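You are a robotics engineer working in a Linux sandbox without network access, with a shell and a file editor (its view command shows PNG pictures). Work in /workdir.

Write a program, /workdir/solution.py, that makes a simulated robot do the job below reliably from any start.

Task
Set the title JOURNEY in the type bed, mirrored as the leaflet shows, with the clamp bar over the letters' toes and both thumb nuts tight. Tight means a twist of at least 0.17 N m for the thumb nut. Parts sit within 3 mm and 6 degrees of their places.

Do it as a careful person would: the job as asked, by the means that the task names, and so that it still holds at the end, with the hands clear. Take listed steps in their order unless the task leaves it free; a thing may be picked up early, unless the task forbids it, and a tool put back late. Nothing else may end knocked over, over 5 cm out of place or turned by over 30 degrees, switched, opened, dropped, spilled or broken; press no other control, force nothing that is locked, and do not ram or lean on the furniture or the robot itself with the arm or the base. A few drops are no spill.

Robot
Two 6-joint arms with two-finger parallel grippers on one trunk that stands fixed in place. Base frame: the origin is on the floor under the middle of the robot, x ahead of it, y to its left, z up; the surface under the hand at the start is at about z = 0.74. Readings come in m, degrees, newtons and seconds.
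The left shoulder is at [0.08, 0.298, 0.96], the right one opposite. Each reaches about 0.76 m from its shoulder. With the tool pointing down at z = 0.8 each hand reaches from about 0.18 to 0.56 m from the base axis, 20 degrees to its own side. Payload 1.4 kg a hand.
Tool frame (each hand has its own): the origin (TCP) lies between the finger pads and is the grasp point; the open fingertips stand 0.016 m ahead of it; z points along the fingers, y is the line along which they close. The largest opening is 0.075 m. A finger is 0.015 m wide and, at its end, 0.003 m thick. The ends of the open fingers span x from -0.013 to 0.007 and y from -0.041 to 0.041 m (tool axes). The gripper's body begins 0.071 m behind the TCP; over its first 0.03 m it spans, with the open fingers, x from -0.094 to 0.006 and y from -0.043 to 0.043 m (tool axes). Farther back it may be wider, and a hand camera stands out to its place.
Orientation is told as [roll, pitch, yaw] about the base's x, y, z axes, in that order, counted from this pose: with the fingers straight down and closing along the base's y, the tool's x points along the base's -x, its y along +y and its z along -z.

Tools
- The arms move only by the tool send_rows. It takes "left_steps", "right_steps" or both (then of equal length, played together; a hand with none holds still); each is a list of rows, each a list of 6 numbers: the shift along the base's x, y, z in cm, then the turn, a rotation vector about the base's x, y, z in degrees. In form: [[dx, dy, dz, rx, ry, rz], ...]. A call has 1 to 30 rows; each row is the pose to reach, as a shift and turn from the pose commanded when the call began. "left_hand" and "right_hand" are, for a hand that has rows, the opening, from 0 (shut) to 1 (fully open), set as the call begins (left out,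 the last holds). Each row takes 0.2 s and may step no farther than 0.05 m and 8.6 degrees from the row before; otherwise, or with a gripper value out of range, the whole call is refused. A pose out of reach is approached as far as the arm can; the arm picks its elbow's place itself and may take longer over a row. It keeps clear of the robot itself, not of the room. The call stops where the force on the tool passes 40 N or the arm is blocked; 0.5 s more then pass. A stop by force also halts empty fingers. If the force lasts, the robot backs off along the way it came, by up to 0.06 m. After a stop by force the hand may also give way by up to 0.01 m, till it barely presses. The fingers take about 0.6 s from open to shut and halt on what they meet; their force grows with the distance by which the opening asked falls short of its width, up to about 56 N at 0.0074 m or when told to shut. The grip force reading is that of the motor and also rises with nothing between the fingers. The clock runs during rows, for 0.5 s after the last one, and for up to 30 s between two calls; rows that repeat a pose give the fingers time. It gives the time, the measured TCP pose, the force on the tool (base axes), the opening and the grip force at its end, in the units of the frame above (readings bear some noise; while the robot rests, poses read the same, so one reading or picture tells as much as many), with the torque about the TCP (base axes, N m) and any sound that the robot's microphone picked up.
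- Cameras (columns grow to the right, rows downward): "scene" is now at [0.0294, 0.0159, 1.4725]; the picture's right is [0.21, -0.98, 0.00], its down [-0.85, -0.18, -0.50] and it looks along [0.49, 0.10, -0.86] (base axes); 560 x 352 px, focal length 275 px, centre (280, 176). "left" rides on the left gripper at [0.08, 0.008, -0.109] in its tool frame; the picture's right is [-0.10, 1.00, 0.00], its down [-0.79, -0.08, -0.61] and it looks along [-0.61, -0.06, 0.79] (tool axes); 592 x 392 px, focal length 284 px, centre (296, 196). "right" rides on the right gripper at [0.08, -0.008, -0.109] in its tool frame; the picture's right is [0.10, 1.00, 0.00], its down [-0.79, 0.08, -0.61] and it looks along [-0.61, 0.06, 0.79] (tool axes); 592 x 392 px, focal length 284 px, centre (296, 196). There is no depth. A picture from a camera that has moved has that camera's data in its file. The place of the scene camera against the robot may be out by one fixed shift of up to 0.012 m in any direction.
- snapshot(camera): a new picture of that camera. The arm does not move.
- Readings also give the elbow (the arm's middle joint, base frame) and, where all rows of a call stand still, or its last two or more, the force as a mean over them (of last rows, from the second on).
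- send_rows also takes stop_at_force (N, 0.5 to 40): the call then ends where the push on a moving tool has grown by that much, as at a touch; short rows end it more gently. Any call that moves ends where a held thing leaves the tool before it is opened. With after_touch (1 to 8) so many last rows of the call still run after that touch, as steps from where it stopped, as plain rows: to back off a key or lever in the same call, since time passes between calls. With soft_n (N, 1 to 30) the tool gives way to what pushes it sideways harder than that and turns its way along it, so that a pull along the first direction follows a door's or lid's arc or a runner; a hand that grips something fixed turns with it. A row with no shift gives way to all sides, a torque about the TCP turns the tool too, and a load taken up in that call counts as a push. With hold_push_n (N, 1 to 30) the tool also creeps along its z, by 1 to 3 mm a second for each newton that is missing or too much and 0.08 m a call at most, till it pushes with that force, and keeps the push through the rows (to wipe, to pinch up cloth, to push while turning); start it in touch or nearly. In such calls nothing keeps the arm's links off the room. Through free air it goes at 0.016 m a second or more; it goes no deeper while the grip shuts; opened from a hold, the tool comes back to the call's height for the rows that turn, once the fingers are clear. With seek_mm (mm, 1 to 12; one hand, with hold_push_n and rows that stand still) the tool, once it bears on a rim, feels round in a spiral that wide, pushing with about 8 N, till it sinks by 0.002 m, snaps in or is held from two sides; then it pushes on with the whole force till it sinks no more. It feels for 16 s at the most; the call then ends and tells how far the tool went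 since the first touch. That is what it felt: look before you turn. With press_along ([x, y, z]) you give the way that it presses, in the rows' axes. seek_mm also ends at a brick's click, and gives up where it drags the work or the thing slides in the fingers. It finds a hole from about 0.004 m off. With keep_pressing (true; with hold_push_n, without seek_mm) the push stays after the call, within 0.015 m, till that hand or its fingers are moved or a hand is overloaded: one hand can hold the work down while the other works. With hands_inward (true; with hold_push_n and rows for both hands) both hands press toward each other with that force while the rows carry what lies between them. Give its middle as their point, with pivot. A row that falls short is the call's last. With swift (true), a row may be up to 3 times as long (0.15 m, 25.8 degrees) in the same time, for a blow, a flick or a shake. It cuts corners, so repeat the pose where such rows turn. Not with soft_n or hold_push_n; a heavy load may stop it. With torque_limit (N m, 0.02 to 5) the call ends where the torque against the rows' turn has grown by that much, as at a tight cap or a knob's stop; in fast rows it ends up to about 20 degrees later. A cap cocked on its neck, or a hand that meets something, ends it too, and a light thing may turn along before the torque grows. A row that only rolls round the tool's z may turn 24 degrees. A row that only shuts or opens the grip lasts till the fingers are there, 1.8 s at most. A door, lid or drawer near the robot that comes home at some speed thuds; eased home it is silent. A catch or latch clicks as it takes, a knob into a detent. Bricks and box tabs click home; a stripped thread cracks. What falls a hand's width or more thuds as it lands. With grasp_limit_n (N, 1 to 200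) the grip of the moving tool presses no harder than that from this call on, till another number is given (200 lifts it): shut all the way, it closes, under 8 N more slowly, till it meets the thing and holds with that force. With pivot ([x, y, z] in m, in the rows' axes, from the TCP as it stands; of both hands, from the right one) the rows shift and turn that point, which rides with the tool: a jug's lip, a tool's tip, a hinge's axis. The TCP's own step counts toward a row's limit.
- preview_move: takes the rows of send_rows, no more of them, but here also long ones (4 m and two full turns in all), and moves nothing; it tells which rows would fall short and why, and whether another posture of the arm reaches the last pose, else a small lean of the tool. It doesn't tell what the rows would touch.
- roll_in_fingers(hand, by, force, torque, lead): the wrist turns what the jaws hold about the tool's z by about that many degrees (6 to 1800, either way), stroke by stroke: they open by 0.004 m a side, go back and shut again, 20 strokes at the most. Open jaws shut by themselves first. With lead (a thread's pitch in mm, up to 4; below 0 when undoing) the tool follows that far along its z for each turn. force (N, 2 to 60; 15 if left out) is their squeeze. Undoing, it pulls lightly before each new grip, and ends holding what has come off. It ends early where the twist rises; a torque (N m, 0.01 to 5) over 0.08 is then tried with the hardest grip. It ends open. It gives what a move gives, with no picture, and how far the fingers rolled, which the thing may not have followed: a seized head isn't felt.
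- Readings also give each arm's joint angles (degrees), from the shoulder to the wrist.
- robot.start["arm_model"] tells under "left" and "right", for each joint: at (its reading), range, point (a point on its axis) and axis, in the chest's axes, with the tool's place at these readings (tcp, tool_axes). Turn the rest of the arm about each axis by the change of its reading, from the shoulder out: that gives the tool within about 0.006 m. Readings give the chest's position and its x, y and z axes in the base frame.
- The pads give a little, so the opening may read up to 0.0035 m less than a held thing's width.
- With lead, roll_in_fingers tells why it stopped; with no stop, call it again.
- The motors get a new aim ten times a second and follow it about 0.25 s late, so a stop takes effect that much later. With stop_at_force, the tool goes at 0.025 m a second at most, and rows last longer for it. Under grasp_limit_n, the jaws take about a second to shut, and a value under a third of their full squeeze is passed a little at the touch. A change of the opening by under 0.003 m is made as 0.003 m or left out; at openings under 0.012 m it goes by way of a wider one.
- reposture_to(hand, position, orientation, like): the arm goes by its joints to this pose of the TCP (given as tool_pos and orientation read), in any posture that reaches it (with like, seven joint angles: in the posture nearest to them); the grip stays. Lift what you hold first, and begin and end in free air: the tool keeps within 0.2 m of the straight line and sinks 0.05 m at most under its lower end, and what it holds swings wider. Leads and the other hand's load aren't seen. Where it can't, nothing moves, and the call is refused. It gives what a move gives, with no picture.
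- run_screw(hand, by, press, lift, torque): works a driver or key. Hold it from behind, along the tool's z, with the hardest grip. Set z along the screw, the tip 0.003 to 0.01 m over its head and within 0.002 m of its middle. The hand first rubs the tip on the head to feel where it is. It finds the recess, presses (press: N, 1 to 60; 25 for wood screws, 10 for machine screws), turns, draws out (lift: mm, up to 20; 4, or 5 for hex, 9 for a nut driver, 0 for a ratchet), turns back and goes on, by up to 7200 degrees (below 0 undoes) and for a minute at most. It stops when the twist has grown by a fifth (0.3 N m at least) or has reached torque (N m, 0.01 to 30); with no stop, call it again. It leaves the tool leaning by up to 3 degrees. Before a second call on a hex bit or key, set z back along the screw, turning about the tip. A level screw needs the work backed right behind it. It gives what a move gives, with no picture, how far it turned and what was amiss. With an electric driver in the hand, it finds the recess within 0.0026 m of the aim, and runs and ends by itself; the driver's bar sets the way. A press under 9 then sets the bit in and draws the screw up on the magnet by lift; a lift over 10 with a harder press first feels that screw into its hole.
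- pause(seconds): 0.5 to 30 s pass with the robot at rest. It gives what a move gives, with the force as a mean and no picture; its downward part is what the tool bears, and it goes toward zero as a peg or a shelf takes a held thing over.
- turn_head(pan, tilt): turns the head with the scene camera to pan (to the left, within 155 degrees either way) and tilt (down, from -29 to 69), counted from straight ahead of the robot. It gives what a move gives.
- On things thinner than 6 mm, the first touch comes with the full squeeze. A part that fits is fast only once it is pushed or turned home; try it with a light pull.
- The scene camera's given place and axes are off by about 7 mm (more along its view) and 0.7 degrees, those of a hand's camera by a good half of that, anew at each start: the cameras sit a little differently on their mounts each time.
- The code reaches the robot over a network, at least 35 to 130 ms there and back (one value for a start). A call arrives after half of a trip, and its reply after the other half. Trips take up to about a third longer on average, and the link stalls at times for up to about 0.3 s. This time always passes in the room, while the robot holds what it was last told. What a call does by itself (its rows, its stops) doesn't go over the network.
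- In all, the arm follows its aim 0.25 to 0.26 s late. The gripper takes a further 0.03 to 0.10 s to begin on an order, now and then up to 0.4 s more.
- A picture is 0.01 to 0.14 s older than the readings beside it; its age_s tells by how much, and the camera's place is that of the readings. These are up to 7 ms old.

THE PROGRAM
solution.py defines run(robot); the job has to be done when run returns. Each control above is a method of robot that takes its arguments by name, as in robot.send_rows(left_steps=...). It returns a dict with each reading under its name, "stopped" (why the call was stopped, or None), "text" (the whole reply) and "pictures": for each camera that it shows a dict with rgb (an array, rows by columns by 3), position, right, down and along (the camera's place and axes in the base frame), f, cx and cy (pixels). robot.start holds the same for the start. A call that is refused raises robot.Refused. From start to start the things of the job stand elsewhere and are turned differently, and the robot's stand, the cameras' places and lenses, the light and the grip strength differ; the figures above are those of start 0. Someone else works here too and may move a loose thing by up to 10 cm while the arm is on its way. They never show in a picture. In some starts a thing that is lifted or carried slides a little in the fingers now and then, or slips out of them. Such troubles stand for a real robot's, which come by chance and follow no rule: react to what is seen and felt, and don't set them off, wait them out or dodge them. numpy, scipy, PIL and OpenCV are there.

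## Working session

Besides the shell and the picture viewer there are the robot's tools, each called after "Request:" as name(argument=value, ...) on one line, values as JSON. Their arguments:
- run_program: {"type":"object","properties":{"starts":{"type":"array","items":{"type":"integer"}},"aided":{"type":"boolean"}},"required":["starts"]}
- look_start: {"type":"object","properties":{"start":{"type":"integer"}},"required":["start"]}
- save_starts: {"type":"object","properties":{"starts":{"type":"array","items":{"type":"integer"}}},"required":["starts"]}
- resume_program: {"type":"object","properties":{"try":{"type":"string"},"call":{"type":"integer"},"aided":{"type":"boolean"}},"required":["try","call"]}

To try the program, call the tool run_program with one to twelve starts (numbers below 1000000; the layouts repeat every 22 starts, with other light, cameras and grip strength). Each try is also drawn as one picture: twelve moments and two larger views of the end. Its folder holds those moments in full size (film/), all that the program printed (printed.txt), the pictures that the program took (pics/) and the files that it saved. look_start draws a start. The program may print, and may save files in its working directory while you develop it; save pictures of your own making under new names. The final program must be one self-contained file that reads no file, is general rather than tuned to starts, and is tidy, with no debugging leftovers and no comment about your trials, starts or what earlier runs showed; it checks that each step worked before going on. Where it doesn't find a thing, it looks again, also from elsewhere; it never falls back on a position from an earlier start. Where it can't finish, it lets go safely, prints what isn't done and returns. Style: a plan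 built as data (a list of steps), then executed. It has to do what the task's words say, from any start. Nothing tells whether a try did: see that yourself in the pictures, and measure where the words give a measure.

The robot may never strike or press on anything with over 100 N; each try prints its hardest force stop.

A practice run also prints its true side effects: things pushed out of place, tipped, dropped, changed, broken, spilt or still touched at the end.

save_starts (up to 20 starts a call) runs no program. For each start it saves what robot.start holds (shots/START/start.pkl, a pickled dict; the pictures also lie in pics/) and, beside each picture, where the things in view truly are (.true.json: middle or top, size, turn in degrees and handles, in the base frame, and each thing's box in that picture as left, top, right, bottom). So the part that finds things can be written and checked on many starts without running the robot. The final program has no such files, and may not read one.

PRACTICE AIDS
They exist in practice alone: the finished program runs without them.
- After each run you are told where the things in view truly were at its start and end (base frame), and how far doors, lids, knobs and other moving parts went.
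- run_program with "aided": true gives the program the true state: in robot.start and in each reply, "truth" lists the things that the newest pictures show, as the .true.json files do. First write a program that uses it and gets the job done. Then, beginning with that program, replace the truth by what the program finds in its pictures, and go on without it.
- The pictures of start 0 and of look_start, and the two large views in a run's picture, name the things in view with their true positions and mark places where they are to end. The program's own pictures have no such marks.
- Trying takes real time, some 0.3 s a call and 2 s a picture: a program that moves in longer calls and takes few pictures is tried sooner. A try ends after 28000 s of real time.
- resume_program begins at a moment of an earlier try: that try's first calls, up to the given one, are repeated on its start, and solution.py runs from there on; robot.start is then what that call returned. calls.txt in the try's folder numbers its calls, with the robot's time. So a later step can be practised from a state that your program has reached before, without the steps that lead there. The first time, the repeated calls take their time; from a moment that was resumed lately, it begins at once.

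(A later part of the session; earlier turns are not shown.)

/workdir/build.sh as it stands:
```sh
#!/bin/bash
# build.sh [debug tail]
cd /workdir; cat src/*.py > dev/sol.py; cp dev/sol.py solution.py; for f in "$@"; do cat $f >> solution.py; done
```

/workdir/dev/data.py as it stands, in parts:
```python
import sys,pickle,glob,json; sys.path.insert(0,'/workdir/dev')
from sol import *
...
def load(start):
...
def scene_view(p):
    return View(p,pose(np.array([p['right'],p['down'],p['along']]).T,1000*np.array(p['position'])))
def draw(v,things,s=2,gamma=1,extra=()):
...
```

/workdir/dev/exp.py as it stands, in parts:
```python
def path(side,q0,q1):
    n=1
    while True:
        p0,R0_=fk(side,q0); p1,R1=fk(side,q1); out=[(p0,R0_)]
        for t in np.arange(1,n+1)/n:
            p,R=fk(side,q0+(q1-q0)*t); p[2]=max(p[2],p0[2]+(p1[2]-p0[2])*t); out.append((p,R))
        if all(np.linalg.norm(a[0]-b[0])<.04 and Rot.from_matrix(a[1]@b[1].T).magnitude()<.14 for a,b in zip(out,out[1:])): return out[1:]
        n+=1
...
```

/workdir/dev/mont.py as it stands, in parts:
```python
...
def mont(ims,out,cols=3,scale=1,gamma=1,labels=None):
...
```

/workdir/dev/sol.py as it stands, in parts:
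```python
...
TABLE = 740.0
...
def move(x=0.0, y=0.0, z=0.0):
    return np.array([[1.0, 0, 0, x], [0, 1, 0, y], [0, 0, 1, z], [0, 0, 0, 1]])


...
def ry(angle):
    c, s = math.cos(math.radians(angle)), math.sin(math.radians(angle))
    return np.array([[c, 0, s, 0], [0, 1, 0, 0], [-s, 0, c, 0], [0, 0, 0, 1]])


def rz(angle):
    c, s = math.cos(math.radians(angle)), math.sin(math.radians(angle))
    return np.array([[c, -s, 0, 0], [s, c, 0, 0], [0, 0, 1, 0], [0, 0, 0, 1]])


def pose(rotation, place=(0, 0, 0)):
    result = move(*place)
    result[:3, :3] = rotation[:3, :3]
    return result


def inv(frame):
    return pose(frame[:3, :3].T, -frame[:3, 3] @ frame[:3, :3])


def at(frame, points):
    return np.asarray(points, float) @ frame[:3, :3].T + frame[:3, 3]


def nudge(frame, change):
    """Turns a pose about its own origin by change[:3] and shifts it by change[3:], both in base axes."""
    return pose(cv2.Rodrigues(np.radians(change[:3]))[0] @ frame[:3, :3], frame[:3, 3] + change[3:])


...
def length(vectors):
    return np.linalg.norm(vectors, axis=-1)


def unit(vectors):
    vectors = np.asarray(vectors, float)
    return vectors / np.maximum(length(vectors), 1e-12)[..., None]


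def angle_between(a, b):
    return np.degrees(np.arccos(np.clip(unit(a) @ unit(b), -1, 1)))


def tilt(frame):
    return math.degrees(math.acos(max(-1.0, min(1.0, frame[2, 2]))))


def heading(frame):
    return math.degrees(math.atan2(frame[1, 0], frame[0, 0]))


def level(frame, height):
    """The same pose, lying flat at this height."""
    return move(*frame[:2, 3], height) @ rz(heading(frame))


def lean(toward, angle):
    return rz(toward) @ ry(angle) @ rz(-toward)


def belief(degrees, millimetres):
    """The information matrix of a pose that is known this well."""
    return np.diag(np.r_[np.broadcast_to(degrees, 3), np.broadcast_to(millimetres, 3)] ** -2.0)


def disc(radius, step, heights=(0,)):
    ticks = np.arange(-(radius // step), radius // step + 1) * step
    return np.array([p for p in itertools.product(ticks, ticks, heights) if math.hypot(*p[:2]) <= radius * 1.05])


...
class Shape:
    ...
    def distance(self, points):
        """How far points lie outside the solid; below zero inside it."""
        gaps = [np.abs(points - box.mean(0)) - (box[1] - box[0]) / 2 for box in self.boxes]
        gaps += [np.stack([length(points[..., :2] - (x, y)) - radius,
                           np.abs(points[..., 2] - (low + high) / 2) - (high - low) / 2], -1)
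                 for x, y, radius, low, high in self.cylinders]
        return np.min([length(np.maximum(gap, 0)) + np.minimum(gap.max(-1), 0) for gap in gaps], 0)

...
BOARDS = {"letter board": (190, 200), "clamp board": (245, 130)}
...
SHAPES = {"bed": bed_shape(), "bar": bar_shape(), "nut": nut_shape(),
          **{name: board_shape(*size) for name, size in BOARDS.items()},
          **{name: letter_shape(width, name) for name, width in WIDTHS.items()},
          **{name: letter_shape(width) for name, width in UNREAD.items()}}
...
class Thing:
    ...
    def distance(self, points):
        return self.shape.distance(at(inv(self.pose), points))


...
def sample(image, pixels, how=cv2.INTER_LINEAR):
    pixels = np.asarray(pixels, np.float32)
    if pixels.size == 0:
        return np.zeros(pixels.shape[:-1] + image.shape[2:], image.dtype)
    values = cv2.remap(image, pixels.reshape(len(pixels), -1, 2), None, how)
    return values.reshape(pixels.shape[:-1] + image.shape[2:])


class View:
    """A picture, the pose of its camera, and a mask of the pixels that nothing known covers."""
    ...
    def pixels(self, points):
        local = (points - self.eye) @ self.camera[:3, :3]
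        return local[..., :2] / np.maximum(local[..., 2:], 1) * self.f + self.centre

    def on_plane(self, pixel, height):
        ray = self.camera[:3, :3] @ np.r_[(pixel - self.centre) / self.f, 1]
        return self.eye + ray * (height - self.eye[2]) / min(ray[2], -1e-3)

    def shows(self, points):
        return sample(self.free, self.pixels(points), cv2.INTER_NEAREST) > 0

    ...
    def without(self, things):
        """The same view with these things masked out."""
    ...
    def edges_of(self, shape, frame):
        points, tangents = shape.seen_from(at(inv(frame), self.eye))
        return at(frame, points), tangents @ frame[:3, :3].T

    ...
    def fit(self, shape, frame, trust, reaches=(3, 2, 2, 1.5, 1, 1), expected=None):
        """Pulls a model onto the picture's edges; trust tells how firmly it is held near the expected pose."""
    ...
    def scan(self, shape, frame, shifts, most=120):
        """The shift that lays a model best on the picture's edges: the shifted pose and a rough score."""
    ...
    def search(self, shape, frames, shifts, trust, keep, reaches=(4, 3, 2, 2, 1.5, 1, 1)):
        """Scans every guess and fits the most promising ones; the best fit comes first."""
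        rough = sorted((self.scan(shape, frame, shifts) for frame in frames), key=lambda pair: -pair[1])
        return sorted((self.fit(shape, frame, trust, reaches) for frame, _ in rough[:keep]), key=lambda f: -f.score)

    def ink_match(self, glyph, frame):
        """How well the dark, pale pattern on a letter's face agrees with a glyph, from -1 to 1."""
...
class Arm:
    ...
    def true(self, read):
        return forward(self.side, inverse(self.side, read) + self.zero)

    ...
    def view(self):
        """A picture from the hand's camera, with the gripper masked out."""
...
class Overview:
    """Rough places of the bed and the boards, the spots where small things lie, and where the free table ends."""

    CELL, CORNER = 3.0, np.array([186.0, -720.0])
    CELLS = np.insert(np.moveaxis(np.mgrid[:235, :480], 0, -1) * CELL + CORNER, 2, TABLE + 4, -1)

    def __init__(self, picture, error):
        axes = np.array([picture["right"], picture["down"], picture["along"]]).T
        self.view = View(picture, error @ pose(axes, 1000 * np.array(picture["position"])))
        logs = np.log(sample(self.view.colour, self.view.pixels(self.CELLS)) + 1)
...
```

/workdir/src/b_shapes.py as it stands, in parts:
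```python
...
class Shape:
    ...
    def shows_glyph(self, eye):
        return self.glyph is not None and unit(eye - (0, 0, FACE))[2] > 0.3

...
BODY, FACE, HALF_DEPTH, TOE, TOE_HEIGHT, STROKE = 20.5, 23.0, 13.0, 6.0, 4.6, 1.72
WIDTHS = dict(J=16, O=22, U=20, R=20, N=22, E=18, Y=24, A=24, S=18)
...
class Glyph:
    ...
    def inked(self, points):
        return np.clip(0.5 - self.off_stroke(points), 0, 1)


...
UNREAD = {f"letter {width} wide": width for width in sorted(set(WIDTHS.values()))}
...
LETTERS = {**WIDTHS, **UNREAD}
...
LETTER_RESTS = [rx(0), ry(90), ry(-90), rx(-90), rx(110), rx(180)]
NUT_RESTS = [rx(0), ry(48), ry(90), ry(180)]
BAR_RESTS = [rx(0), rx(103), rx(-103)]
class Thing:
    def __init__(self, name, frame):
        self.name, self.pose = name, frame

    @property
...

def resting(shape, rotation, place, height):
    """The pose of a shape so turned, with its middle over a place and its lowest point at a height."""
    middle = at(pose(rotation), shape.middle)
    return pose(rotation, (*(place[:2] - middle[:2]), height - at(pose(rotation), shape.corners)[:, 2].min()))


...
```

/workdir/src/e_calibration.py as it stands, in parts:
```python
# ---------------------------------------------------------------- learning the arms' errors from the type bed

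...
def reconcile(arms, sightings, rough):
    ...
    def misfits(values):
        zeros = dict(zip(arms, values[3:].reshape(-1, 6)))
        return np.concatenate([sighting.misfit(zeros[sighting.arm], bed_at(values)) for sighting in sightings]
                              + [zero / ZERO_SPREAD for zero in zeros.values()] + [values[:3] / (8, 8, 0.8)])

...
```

View /tmp/a.png

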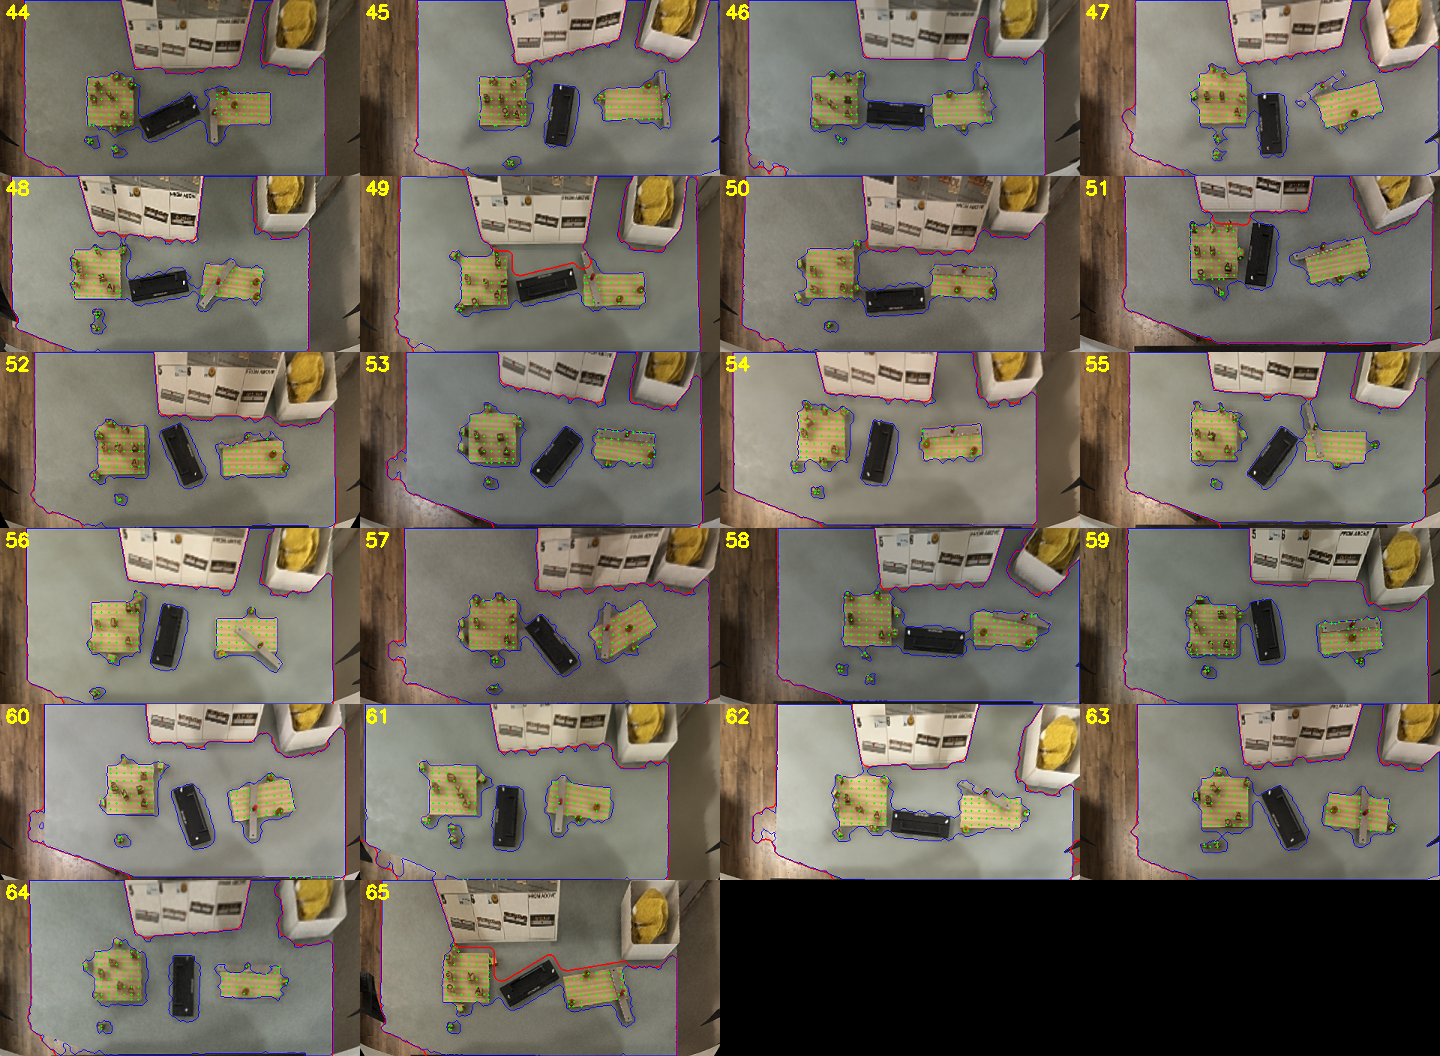

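```bash
cd /workdir && cat > src/f_overview.py <<'E'
# ---------------------------------------------------------------- the table as the scene camera shows it

def round_kernel(radius):
    return cv2.getStructuringElement(cv2.MORPH_ELLIPSE, (2 * radius + 1, 2 * radius + 1))


def opened(mask, radius):
    return cv2.morphologyEx(mask.astype(np.uint8), cv2.MORPH_OPEN, round_kernel(radius)) > 0


def largest_patch(mask):
    labels, _ = ndimage.label(mask)
    return labels == 1 + np.bincount(labels.ravel(), minlength=2)[1:].argmax()


class Overview:
    """Rough places of the bed and the boards, the spots where small things lie, and where the free table ends."""

    CELL, CORNER = 3.0, np.array([186.0, -720.0])
    CELLS = np.insert(np.moveaxis(np.mgrid[:235, :480], 0, -1) * CELL + CORNER, 2, TABLE + 4, -1)

    def __init__(self, picture, error):
        axes = np.array([picture["right"], picture["down"], picture["along"]]).T
        self.view = View(picture, error @ pose(axes, 1000 * np.array(picture["position"])))
        x, y = self.CELLS[..., 0], self.CELLS[..., 1]
        logs = np.log(sample(self.view.colour, self.view.pixels(self.CELLS)) + 1)
        logs -= np.median(logs[(x > 240) & (x < 600) & (np.abs(y) < 450)], 0)
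        warmth, light = logs[..., 0] - logs[..., 2], logs.mean(-1)
        smooth = ndimage.gaussian_gradient_magnitude(light, 1) < 0.022
        plain = opened(self.view.shows(self.CELLS) & smooth & (np.abs(warmth) < 0.16) & (light > -0.6), 3)
        hull = cv2.convexHull(cv2.findNonZero(largest_patch(plain).astype(np.uint8)))
        table = cv2.fillConvexPoly(np.zeros(plain.shape, np.uint8), hull, 1) > 0
        wood, dark = table & (warmth > 0.25), table & (warmth < 0.25) & (light < -0.55)
        self.things, covered = [], np.zeros(plain.shape, bool)
        for name, mask in (("bed", dark), *((board, wood) for board in BOARDS)):
            for thing in self.rectangles(mask & ~covered, name):
                self.things.append(thing)
                covered |= thing.distance(self.CELLS) < 20
        labels, _ = ndimage.label(opened(~largest_patch(plain | covered), 12))
        beyond = np.isin(labels, np.r_[labels[-1], labels[:, 0], labels[:, -1]]) & (labels > 0)
        self.room = self.CELL * (3 + ndimage.distance_transform_edt(~beyond) - ndimage.distance_transform_edt(beyond))
        cells = self.CELLS[opened(wood, 1) & (self.room > 6) & (x > 220)]
        _, groups = np.unique(cells // 30, axis=0, return_inverse=True)
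        self.spots = np.array([cells[groups == group].mean(0) + (0, 0, 10) for group in set(groups)]).reshape(-1, 3)

    def rectangles(self, mask, name):
        """This flat, four-sided thing where it covers the mask best, if it does so anywhere."""
        size = np.ptp(SHAPES[name].corners[:, :2], axis=0)
        coarse = cv2.blur(mask.astype(np.float32), (2, 2))[::2, ::2]
        around = np.moveaxis(np.mgrid[-27:28, -27:28], 0, -1) * 2 * self.CELL
        found = []
        for turn in range(0, 180, 3):
            outside = (np.abs(around @ rz(turn)[:2, :2]) - size / 2).max(-1)
            template = np.where(outside < 0, 1, -0.7 * (outside < 15)) / (outside < 0).sum()
            match = cv2.filter2D(coarse, -1, template.astype(np.float32), borderType=cv2.BORDER_CONSTANT)
            found.append((match.max(), turn, *np.unravel_index(match.argmax(), match.shape)))
        match, turn, row, column = max(found)
        guesses = [move(*self.CELLS[2 * row, 2 * column, :2], TABLE) @ rz(turn)] if match > 0.45 else []
        fits = self.view.search(SHAPES[name], guesses, disc(9, 1.5), belief((0.1, 0.1, 3), (6, 6, 0.1)), 1, (2, 1, 1))
        return [Thing(name, level(fit.pose, TABLE)) for fit in fits]

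    def room_at(self, points):
        """How far places are from whatever stands tall at the table's back, or from the table's end."""
        cells = np.round((points[..., :2] - self.CORNER) / self.CELL).astype(int)
        return self.room[tuple(np.moveaxis(np.clip(cells, 0, np.subtract(self.room.shape, 1)), -1, 0))]

E
sed -i 's/values\[:3\] \/ (8, 8, 0.8)/values[:3] \/ (12, 12, 0.8)/' src/e_calibration.py
./build.sh; cat >> dev/data.py <<'E'
def overview(L):
    o=Overview(L['scene'],move()); b=o.things[0].pose; bed=L['bed']
    if b[:3,0]@bed[:3,0]<0: b=b@rz(180)
    return Overview(L['scene'],bed@inv(b))
def true_things(L,s):
    th={}
    for f in glob.glob(f'/workdir/shots/{s%22}/pics/*.true.json'):
        for t in json.load(open(f))['things']: th[(t['name'],round(t['centre'][0],2),round(t['centre'][1],2))]=t
    out=list(L['truth'])
    for t in th.values():
        if all(length(np.subtract(t['centre'],u['centre']))>0.02 or t['name']!=u['name'] for u in out): out.append(t)
    return out
E
cat > /tmp/t.py <<'E'
import sys,time; sys.path.insert(0,'/workdir/dev')
from data import *
ims=[]
for s in range(44,66):
    L=load(s); o=Overview(L['scene'],move())
    out=[]
    for t in o.things:
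        tr=[x for x in true_things(L,s) if x['name']==t.name.replace('bed','type bed')]
        if tr: out.append((np.r_[t.pose[:2,3]-np.array(tr[0]['centre'][:2])*1000,(heading(t.pose)-tr[0]['yaw']+90)%180-90]).round().astype(int).tolist())
    print(s,len(o.things),out,end='; ')
    if s in (45,49,51,65):
        im=sample(np.asarray(L['scene']['rgb']),o.view.pixels(o.CELLS)).copy(); im[abs(o.room)<4]=(255,0,0); ims.append(im[::-1,::-1])
for s in (46,50,57,62):
    L=load(s)
    for v in (L['views'][0],L['views'][-2]):
        ims.append(np.asarray(v.picture['rgb'])[:235,56:536]); w=v.warmth-0
        ims.append(cv2.applyColorMap(np.clip(w*170,0,255).astype(np.uint8),cv2.COLORMAP_JET)[:235,56:536,::-1])
mont(ims,'/tmp/a.png',cols=4,scale=.8)
E
python3 /tmp/t.py
```

```text
44 3 [[-17, -12, 0], [-14, -11, 1], [-12, -10, 1]]; 45 3 [[-3, 3, 1], [-7, 2, 1], [0, 21, 1]]; 46 3 [[-8, 26, -1], [-10, 22, 0], [-7, 28, 0]]; 47 3 [[-4, 8, 1], [-4, 6, 1], [-3, 7, 0]]; 48 3 [[-5, -7, 0], [-4, -9, 0], [-5, -3, 0]]; 49 3 [[-25, -14, 1], [-32, -17, 1], [-22, -14, 1]]; 50 3 [[-4, -10, -1], [0, -12, -1], [-8, -11, -1]]; 51 3 [[30, -8, 0], [29, -13, 3]]; 52 3 [[2, -3, 0], [-2, -4, 1], [6, -2, 2]]; 53 3 [[-3, 3, 0], [-5, -2, 0], [-6, 7, 0]]; 54 3 [[4, 23, 1], [3, 24, 1], [3, 23, 0]]; 55 3 [[7, -1, 0], [6, 3, 0]]; 56 3 [[-6, 17, 0], [-7, 19, 0], [-3, 13, 0]]; 57 3 [[3, -6, 0], [2, -3, 0], [7, -5, 1]]; 58 3 [[17, -13, 0], [20, -12, 0], [18, -20, 0]]; 59 3 [[-20, 0, 0], [-18, -1, 0], [-16, 0, 1]]; 60 3 [[-2, 10, 0], [-3, 8, 1], [1, 9, 0]]; 61 3 [[-6, 7, 0], [-5, 8, 0], [-8, 6, -1]]; 62 3 [[-1, 10, -1], [-1, 13, 90], [-7, 13, -1]]; 63 3 [[-3, 0, 0], [-5, 1, 0], [0, -1, 1]]; 64 3 [[9, 6, 1], [7, 8, 0], [11, 8, 0]]; 65 3 [[-4, 8, 0], [-1, 7, 0], [-5, 14, 0]]; 
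```

View /tmp/a.png

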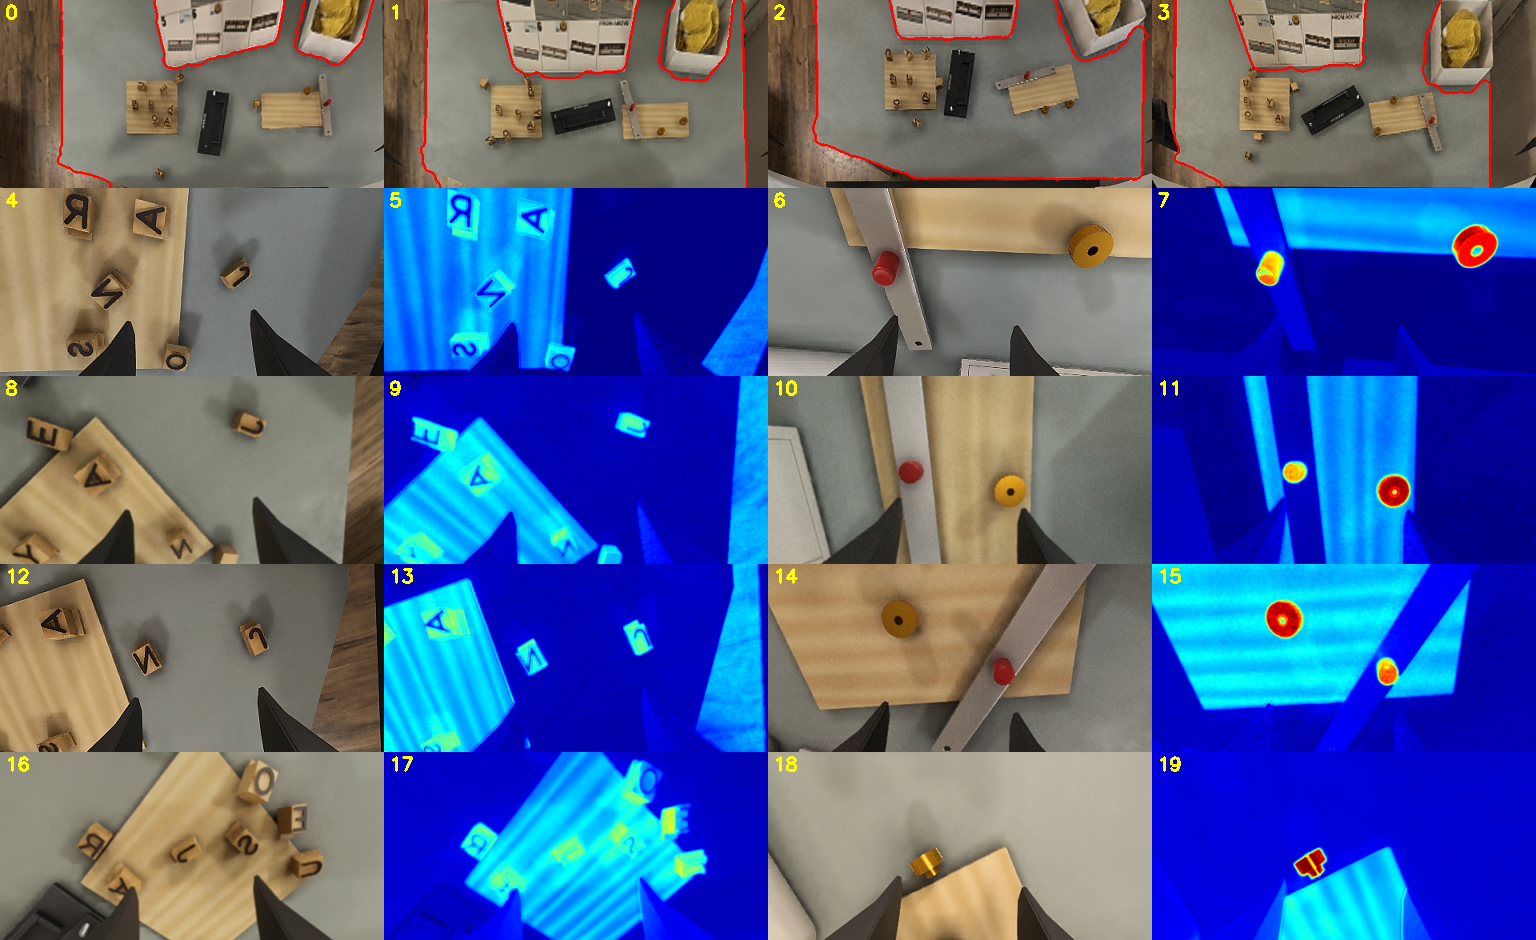

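```bash
cd /workdir && python3 - <<'E'
p='/workdir/src/f_overview.py'
s=open(p).read()
s=s.replace('''        guesses = [move(*self.CELLS[2 * row, 2 * column, :2], TABLE) @ rz(turn)] if match > 0.45 else []
        fits = self.view.search(SHAPES[name], guesses, disc(9, 1.5), belief((0.1, 0.1, 3), (6, 6, 0.1)), 1, (2, 1, 1))
        return [Thing(name, level(fit.pose, TABLE)) for fit in fits]
''','''        guesses = [move(*self.CELLS[2 * row, 2 * column, :2], TABLE) @ rz(turn + quarter) for quarter in (0, 90)]
        fits = self.view.search(SHAPES[name], guesses, disc(9, 1.5), belief((0.1, 0.1, 3), (6, 6, 0.1)), 2, (2, 1, 1))
        return [Thing(name, level(fits[0].pose, TABLE))] if match > 0.45 else []
''')
open(p,'w').write(s)
p='/workdir/src/b_shapes.py'
s=open(p).read()
s=s.replace('''    def __init__(self, name, frame):
        self.name, self.pose = name, frame
''','''    def __init__(self, name, frame, score=0.0):
        self.name, self.pose, self.score = name, frame, score
''')
s=s.replace('''def resting(shape''','''def floor_at(points, flat_things):
    """The height of the table, or of the board or bed on it, under these points."""
    heights = np.full(np.shape(points)[:-1], TABLE)
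    for thing in flat_things:
        local = at(inv(thing.pose), points)[..., :2]
        for low, high in thing.shape.boxes:
            over = ((local > low[:2]) & (local < high[:2])).all(-1)
            heights = np.where(over, np.maximum(heights, TABLE + high[2]), heights)
    return heights


def resting(shape''')
open(p,'w').write(s)
E
cat > src/g_finding.py <<'E'
# ---------------------------------------------------------------- finding things in a hand camera's picture

FLAT = belief((0.5, 0.5, 4), (8, 8, 2))         # how well the pose of a thing is known that lies flat
ASKEW = belief(6, 4)
WINDOW = np.moveaxis(np.mgrid[-11:12, -11:12], 0, -1).reshape(-1, 2) * 1.5
GLYPH_TURNS = list(itertools.product(WIDTHS, range(0, 360, 10)))


@functools.cache
def glyph_templates():
    """For each letter and turn: which points of the window lie on its face, and the pattern of ink there."""
    faces, patterns = [], []
    for name, turn in GLYPH_TURNS:
        points = WINDOW @ rz(turn)[:2, :2]
        face = (np.abs(points) < (WIDTHS[name] / 2 - 0.5, HALF_DEPTH - 0.5)).all(1)
        ink = SHAPES[name].glyph.inked(points)
        faces.append(face)
        patterns.append(unit(face * (ink - ink[face].mean())))
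    return np.array(faces, np.float32).T, np.array(patterns, np.float32).T


def rests_of(name):
    return LETTER_RESTS if name in LETTERS else NUT_RESTS if name == "nut" else BAR_RESTS


class Finder:
    """Looks for the loose things in one view, given the flat things that they may lie on."""

    def __init__(self, view, flat_things):
        self.view, self.flat = view, flat_things

    def peaks(self, mask, radius, least):
        """Places over the table at which a disc of this radius is well filled by the mask, the fullest first."""
        cells = np.insert(np.moveaxis(np.mgrid[-130:131, -130:131], 0, -1) * 2.0 + self.view.eye[:2], 2, 0, -1)
        cells[..., 2] = ndimage.maximum_filter(floor_at(cells, self.flat), 5) + 13
        kernel = round_kernel(radius // 2).astype(np.float32)
        filled = sample(mask.astype(np.float32) * self.view.free, self.view.pixels(cells))
        filled = cv2.GaussianBlur(cv2.filter2D(filled, -1, kernel / kernel.sum()), (0, 0), 1.5)
        tops = (filled == ndimage.maximum_filter(filled, 11)) & (filled > least)
        tops &= unit(self.view.eye - cells)[..., 2] > 0.55
        return cells[tops][np.argsort(-filled[tops])]

    def grounded(self, name, frame):
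        """Slides a pose along the line of sight until it rests on what is under it; also tells if it lies flat."""
        shape = SHAPES[name]
        upward = min((rest[2, :3] for rest in rests_of(name)), key=lambda up: angle_between(up, frame[2, :3]))
        if name == "nut":
            slope = min((tilt(rest) for rest in NUT_RESTS), key=lambda angle: abs(angle - tilt(frame)))
            upward = np.r_[unit(frame[2, :2]) * math.sin(math.radians(slope)), math.cos(math.radians(slope))]
        flat = angle_between(upward, frame[2, :3]) < (2 if name == "bar" else 9)
        middle = at(frame, shape.middle)
        if flat:
            frame = nudge(frame, np.r_[unit(np.cross(frame[:3, :3] @ upward, (0, 0, 1)))
                                       * angle_between(upward, frame[2, :3]), 0, 0, 0])
            frame = move(*middle - at(frame, shape.middle)) @ frame
        corners = at(frame, shape.corners)
        bearing = middle + (corners - middle) * 0.3 if flat else corners[corners[:, 2] < corners[:, 2].min() + 3]
        drop = corners[:, 2].min() - np.median(floor_at(bearing, self.flat))
        return move(*(middle - self.view.eye) * drop / (self.view.eye[2] - middle[2])) @ frame, flat

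    def refined(self, name, frame):
        """Fits a thing from a near guess, resting on its support."""
        shape = SHAPES[name]
        frame, flat = self.grounded(name, frame)
        fit = self.view.fit(shape, frame, FLAT if flat else ASKEW, (2, 1.5, 1, 1))
        return self.rated(name, fit)

    def rated(self, name, fit):
        shape = SHAPES[name]
        score = fit.score * min(1.0, fit.shown / 0.8)
        if shape.shows_glyph(at(inv(fit.pose), self.view.eye)):
            score += 0.5 * (self.view.ink_match(shape.glyph, fit.pose) - 0.5)
        return Thing(name, fit.pose, score)

    def leans_at(self, spot):
        """The ways in which a thing there may lean on the edge of something flat."""
        around = disc(15, 3)
        heights = floor_at(spot + around, self.flat)
        uphill = (heights - heights.mean()) @ around
        return [lean(math.degrees(math.atan2(uphill[1], uphill[0])), -20)] if np.ptp(heights) > 3 else []

    def glyph_guesses(self, spot):
        """Names and upright poses of the letters whose glyphs best match the ink about this spot."""
        top = self.view.on_plane(self.view.pixels(spot), floor_at(spot, self.flat) + FACE)
        middles = top + disc(12, 1.5)
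        colour = sample(self.view.colour, self.view.pixels(middles[:, None] + np.insert(WINDOW, 2, 0, 1)))
        ink = colour[..., 2] - 1.5 * colour[..., 0]
        ink -= ink.mean()
        faces, patterns = glyph_templates()
        match = ink @ patterns / np.sqrt(np.maximum(ink ** 2 @ faces - (ink @ faces) ** 2 / faces.sum(0), 1))
        guesses = {}
        for index in np.argsort(-match.max(0))[:12]:
            name, turn = GLYPH_TURNS[index]
            frame = move(*middles[match[:, index].argmax()] - (0, 0, FACE)) @ rz(turn)
            if name not in guesses and len(guesses) < 3 and match[:, index].max() > 0.45:
                guesses[name] = frame
        return list(guesses.items())

    def read_letter(self, spot):
        """The letter that stands or leans face up about this spot."""
        found = []
        for name, frame in self.glyph_guesses(spot):
            face = move(*at(frame, (0, 0, FACE)))
            for flip, leaning in itertools.product((0, 180) if name in "ONS" else (0,), [move()] + self.leans_at(spot)):
                guess, flat = self.grounded(name, face @ leaning @ inv(face) @ frame @ rz(flip))
                fit = self.view.search(SHAPES[name], [guess], disc(2, 1), FLAT if flat else ASKEW, 1, (2, 2, 1.5, 1))
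                found.append(self.rated(name, fit[0]))
        return [self.refined(thing.name, thing.pose) for thing in sorted(found, key=lambda t: -t.score)[:2]]

    def tumbled(self, names, spot, rests, turns, leans=(move(),)):
        """The best fits of these shapes about a spot, in any of these rests."""
        rough = []
        for name, rest, turn, leaning in itertools.product(names, rests, turns, leans):
            shape = SHAPES[name]
            frame = pose(leaning @ rz(turn) @ rest)
            frame, flat = self.grounded(name, move(*spot - at(frame, shape.middle)) @ frame)
            rough.append((name, flat, *self.view.scan(shape, frame, disc(7.5, 1.5), 60)))
        fits = [self.rated(name, self.view.fit(SHAPES[name], frame, FLAT if flat else ASKEW, (3, 2, 2, 1.5, 1)))
                for name, flat, frame, _ in sorted(rough, key=lambda entry: -entry[3])[:8]]
        return [self.refined(thing.name, thing.pose) for thing in sorted(fits, key=lambda t: -t.score)[:3]]

    def letter_at(self, spot):
        found = self.read_letter(spot)
        if max((thing.score for thing in found), default=0) < 0.85:
            blocks = self.tumbled(("letter 18 wide", "letter 22 wide"), spot, LETTER_RESTS[1:], range(0, 360, 15))
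            found += [self.refined(name, block.pose) for block in blocks[:2] for name in UNREAD]
        return max(found, key=lambda thing: thing.score)

    def nut_at(self, spot):
        found = self.tumbled(["nut"], spot, NUT_RESTS[::3], [0])
        found += self.tumbled(["nut"], spot, [ry(angle) for angle in (22, 48, 70, 90, 115, 155)], range(0, 360, 20))
        return max(found, key=lambda thing: thing.score)

    def bar_at(self, knob):
        guesses = [move(*self.view.on_plane(self.view.pixels(knob), TABLE + height + 22)) @ rz(turn) @ ry(pitch)
                   @ move(z=-22) for height, pitch in ((0, 0), (8, 0), (6, 4), (6, -4)) for turn in range(0, 180, 3)]
        fit = self.view.search(SHAPES["bar"], guesses, disc(4, 2), belief((5, 5, 4), (6, 6, 4)), 4)[0]
        return Thing("bar", fit.pose, fit.score)

    def things(self):
        """Everything loose that shows in the view."""
        red, green, _ = np.moveaxis(np.log(self.view.colour), -1, 0)
        knob = red - green > 0.6
        brass = (self.view.warmth > 1.05) & ~knob
        found = [self.bar_at(spot) for spot in self.peaks(knob, 8, 0.45)[:1]]
        found += [self.nut_at(spot) for spot in self.peaks(brass, 12, 0.4)]
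        boards = [thing for thing in self.flat if thing.name in BOARDS]
        off_board = self.view.without(boards).free > 0
        board_light = np.percentile(green[~off_board & (self.view.free > 0)], 60) if (~off_board & (self.view.free > 0)).any() else 0
        warm = self.view.warmth > 0.33
        odd = np.where(off_board, warm, ndimage.maximum_filter(warm, 5) & (green < board_light - 0.33))
        for spot in self.peaks(odd & (self.view.without(found).free > 0), 12, 0.35):
            if self.view.shows(spot[None])[0] and all(thing.distance(spot) > 4 for thing in found if thing.score > 0.6):
                found.append(self.letter_at(spot))
        return found

E
./build.sh; cat > /tmp/det.py <<'E'
import sys,time; sys.path.insert(0,'/workdir/dev')
from data import *
def flats(v,o):
    out=[]
    for t in o.things:
        t=Thing(t.name,t.pose)
        if t.name=='bed': t.pose=o.bed
        P,_=v.edges_of(t.shape,t.pose)
        if v.shows(P).mean()>.15:
            f=v.search(t.shape,[t.pose],disc(15,1.5),belief((.5,.5,1.5),(6,6,2)),1)[0]
            t.score=f.score
            if f.score>.45: t.pose=level(f.pose,TABLE)
        out.append(t)
    return out
def job(s):
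    L=load(s); R=[]
    if not L['views']: return R
    o=overview(L); o.bed=L['bed']; T=true_things(L,s)
    b=[t for t in T if t['name']=='type bed'][0]; G=L['bed']@inv(move(b['centre'][0]*1000,b['centre'][1]*1000,TABLE)@rz(b['yaw']))
    for i,v in enumerate(L['views']):
        t0=time.process_time(); F=flats(v,o); found=[t for t in Finder(v,F).things() if o.room_at(t.middle)>0]
        R.append(dict(s=s,i=i,F=F,found=found,G=G,T=T,eye=v.eye,cpu=time.process_time()-t0))
    return R
if __name__=='__main__':
    import multiprocessing as mp
    R=sum(mp.Pool(2).map(job,[int(a) for a in sys.argv[1:]] or range(44,66)),[])
    pickle.dump(R,open('/tmp/det.pkl','wb')); print(len(R),np.mean([r['cpu'] for r in R]))
E
export OMP_NUM_THREADS=1 OPENBLAS_NUM_THREADS=1; time python3 /tmp/det.py 61 62; cat > /tmp/show.py <<'E'
import sys; sys.path.insert(0,'/workdir/dev')
from data import *
R=pickle.load(open('/tmp/det.pkl','rb')); ims=[]; C={}
for a in sys.argv[1:]:
    s,i=map(int,a.split(':')); L=C[s]=C.get(s) or load(s); r=[r for r in R if r['s']==s and r['i']==i][0]
    ims.append(draw(L['views'][i],r['found']+r['F'],1.3)[:330])
mont(ims,'/tmp/a.png',cols=2,labels=sys.argv[1:])
E
python3 /tmp/show.py 61:0 61:2 61:4 61:8 61:12 62:0 62:3 62:12
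```

```text
31 15.712632044096773
real	7m59.580s
user	8m8.695s
sys	0m1.555s
Traceback (most recent call last):
  File "/tmp/show.py", line 6, in <module>
    ims.append(draw(L['views'][i],r['found']+r['F'],1.3)[:330])
               ~~~~^^^^^^^^^^^^^^^^^^^^^^^^^^^^^^^^^^^^^
  File "/workdir/dev/data.py", line 21, in draw
    u=v.pixels(t.middle); cv2.putText(im,t.name.replace('letter ','').replace(' wide','')+(' %.2f'%t.score if hasattr(t,'score') else ''),(int(u[0]*s)-20,int(u[1]*s)-20*s),0,0.5,(255,0,255),1)
                          ~~~~~~~~~~~^^^^^^^^^^^^^^^^^^^^^^^^^^^^^^^^^^^^^^^^^^^^^^^^^^^^^^^^^^^^^^^^^^^^^^^^^^^^^^^^^^^^^^^^^^^^^^^^^^^^^^^^^^^^^^^^^^^^^^^^^^^^^^^^^^^^^^^^^^^^^^^^^^^^^^^^^^^
cv2.error: OpenCV(4.12.0) :-1: error: (-5:Bad argument) in function 'putText'
> Overload resolution failed:
>  - Can't parse 'org'. Sequence item with index 1 has a wrong type
>  - Can't parse 'org'. Sequence item with index 1 has a wrong type
```

View /tmp/a.png

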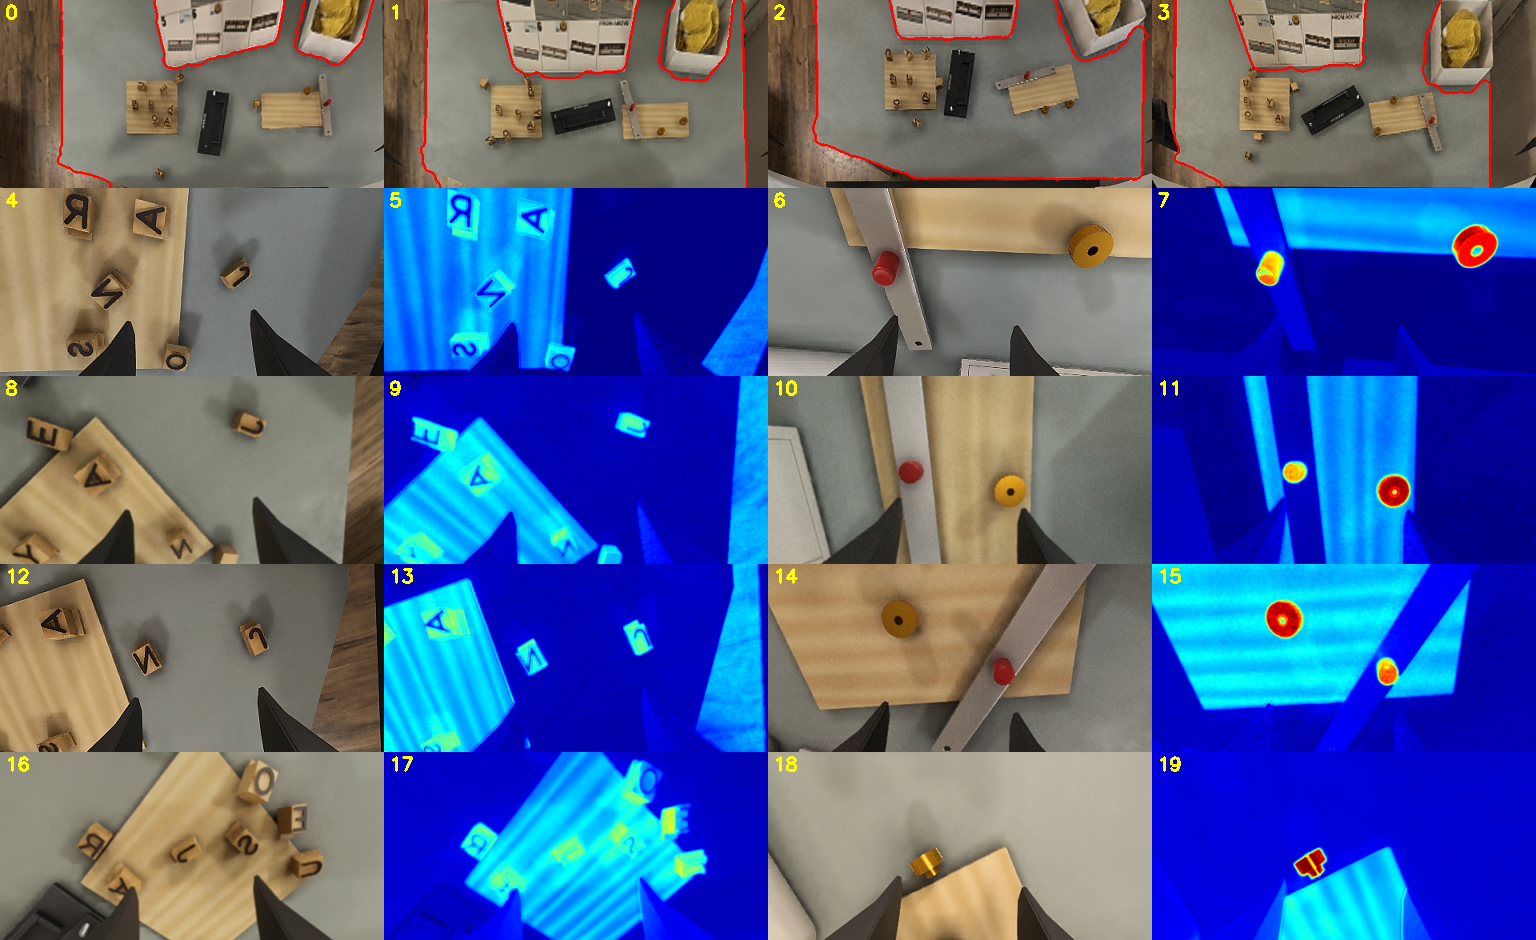

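```bash
cd /workdir && sed -i 's/(int(u\[0\]\*s)-20,int(u\[1\]\*s)-20\*s)/(int(np.clip(u[0],-999,999)*s)-20,int(np.clip(u[1],-999,999)*s-20*s))/' dev/data.py && python3 /tmp/show.py 61:0 61:2 61:4 61:8 61:12 62:0 62:3 62:12; export OMP_NUM_THREADS=1 OPENBLAS_NUM_THREADS=1; cat > /tmp/p.py <<'E'
import sys; sys.path.insert(0,'/tmp')
from det import *
import cProfile,pstats
L=load(61); o=overview(L); o.bed=L['bed']; v=L['views'][0]; F=flats(v,o)
cProfile.run('Finder(v,F).things()','/tmp/prof'); pstats.Stats('/tmp/prof').sort_stats('cumtime').print_stats(22)
E
python3 /tmp/p.py | cut -c1-130 | tail -28
```

```text
   Ordered by: cumulative time
   List reduced from 306 to 22 due to restriction <22>

   ncalls  tottime  percall  cumtime  percall filename:lineno(function)
        1    0.000    0.000   61.128   61.128 {built-in method builtins.exec}
        1    0.000    0.000   61.128   61.128 <string>:1(<module>)
        1    0.004    0.004   61.128   61.128 /workdir/dev/sol.py:965(things)
      181    0.025    0.000   61.023    0.337 /workdir/dev/sol.py:947(letter_at)
      178    0.467    0.003   47.276    0.266 /workdir/dev/sol.py:935(tumbled)
    45961    1.151    0.000   22.639    0.000 /workdir/dev/sol.py:868(grounded)
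     4665    1.483    0.000   18.082    0.004 /workdir/dev/sol.py:531(fit)
    43291    5.568    0.000   14.187    0.000 /workdir/dev/sol.py:553(scan)
     2670    0.016    0.000   10.964    0.004 /workdir/dev/sol.py:886(refined)
   367682    1.447    0.000    9.033    0.000 /workdir/dev/sol.py:86(angle_between)
    20084    2.499    0.000    8.214    0.000 /workdir/dev/sol.py:514(probe)
    63375    0.253    0.000    7.601    0.000 /workdir/dev/sol.py:510(edges_of)
    50807    0.174    0.000    7.288    0.000 {built-in method builtins.min}
   275766    0.153    0.000    6.989    0.000 /workdir/dev/sol.py:871(<lambda>)
   806936    2.059    0.000    6.679    0.000 /workdir/dev/sol.py:81(unit)
      181    0.017    0.000    6.676    0.037 /workdir/dev/sol.py:924(read_letter)
    63375    0.879    0.000    6.398    0.000 /workdir/dev/sol.py:231(seen_from)
  2358374    6.324    0.000    6.324    0.000 {method 'reduce' of 'numpy.ufunc' objects}
   832842    0.609    0.000    5.426    0.000 /workdir/dev/sol.py:77(length)
    46600    2.604    0.000    4.966    0.000 /workdir/dev/sol.py:386(floor_at)
    63375    1.718    0.000    4.401    0.000 /workdir/dev/sol.py:212(hides)
```

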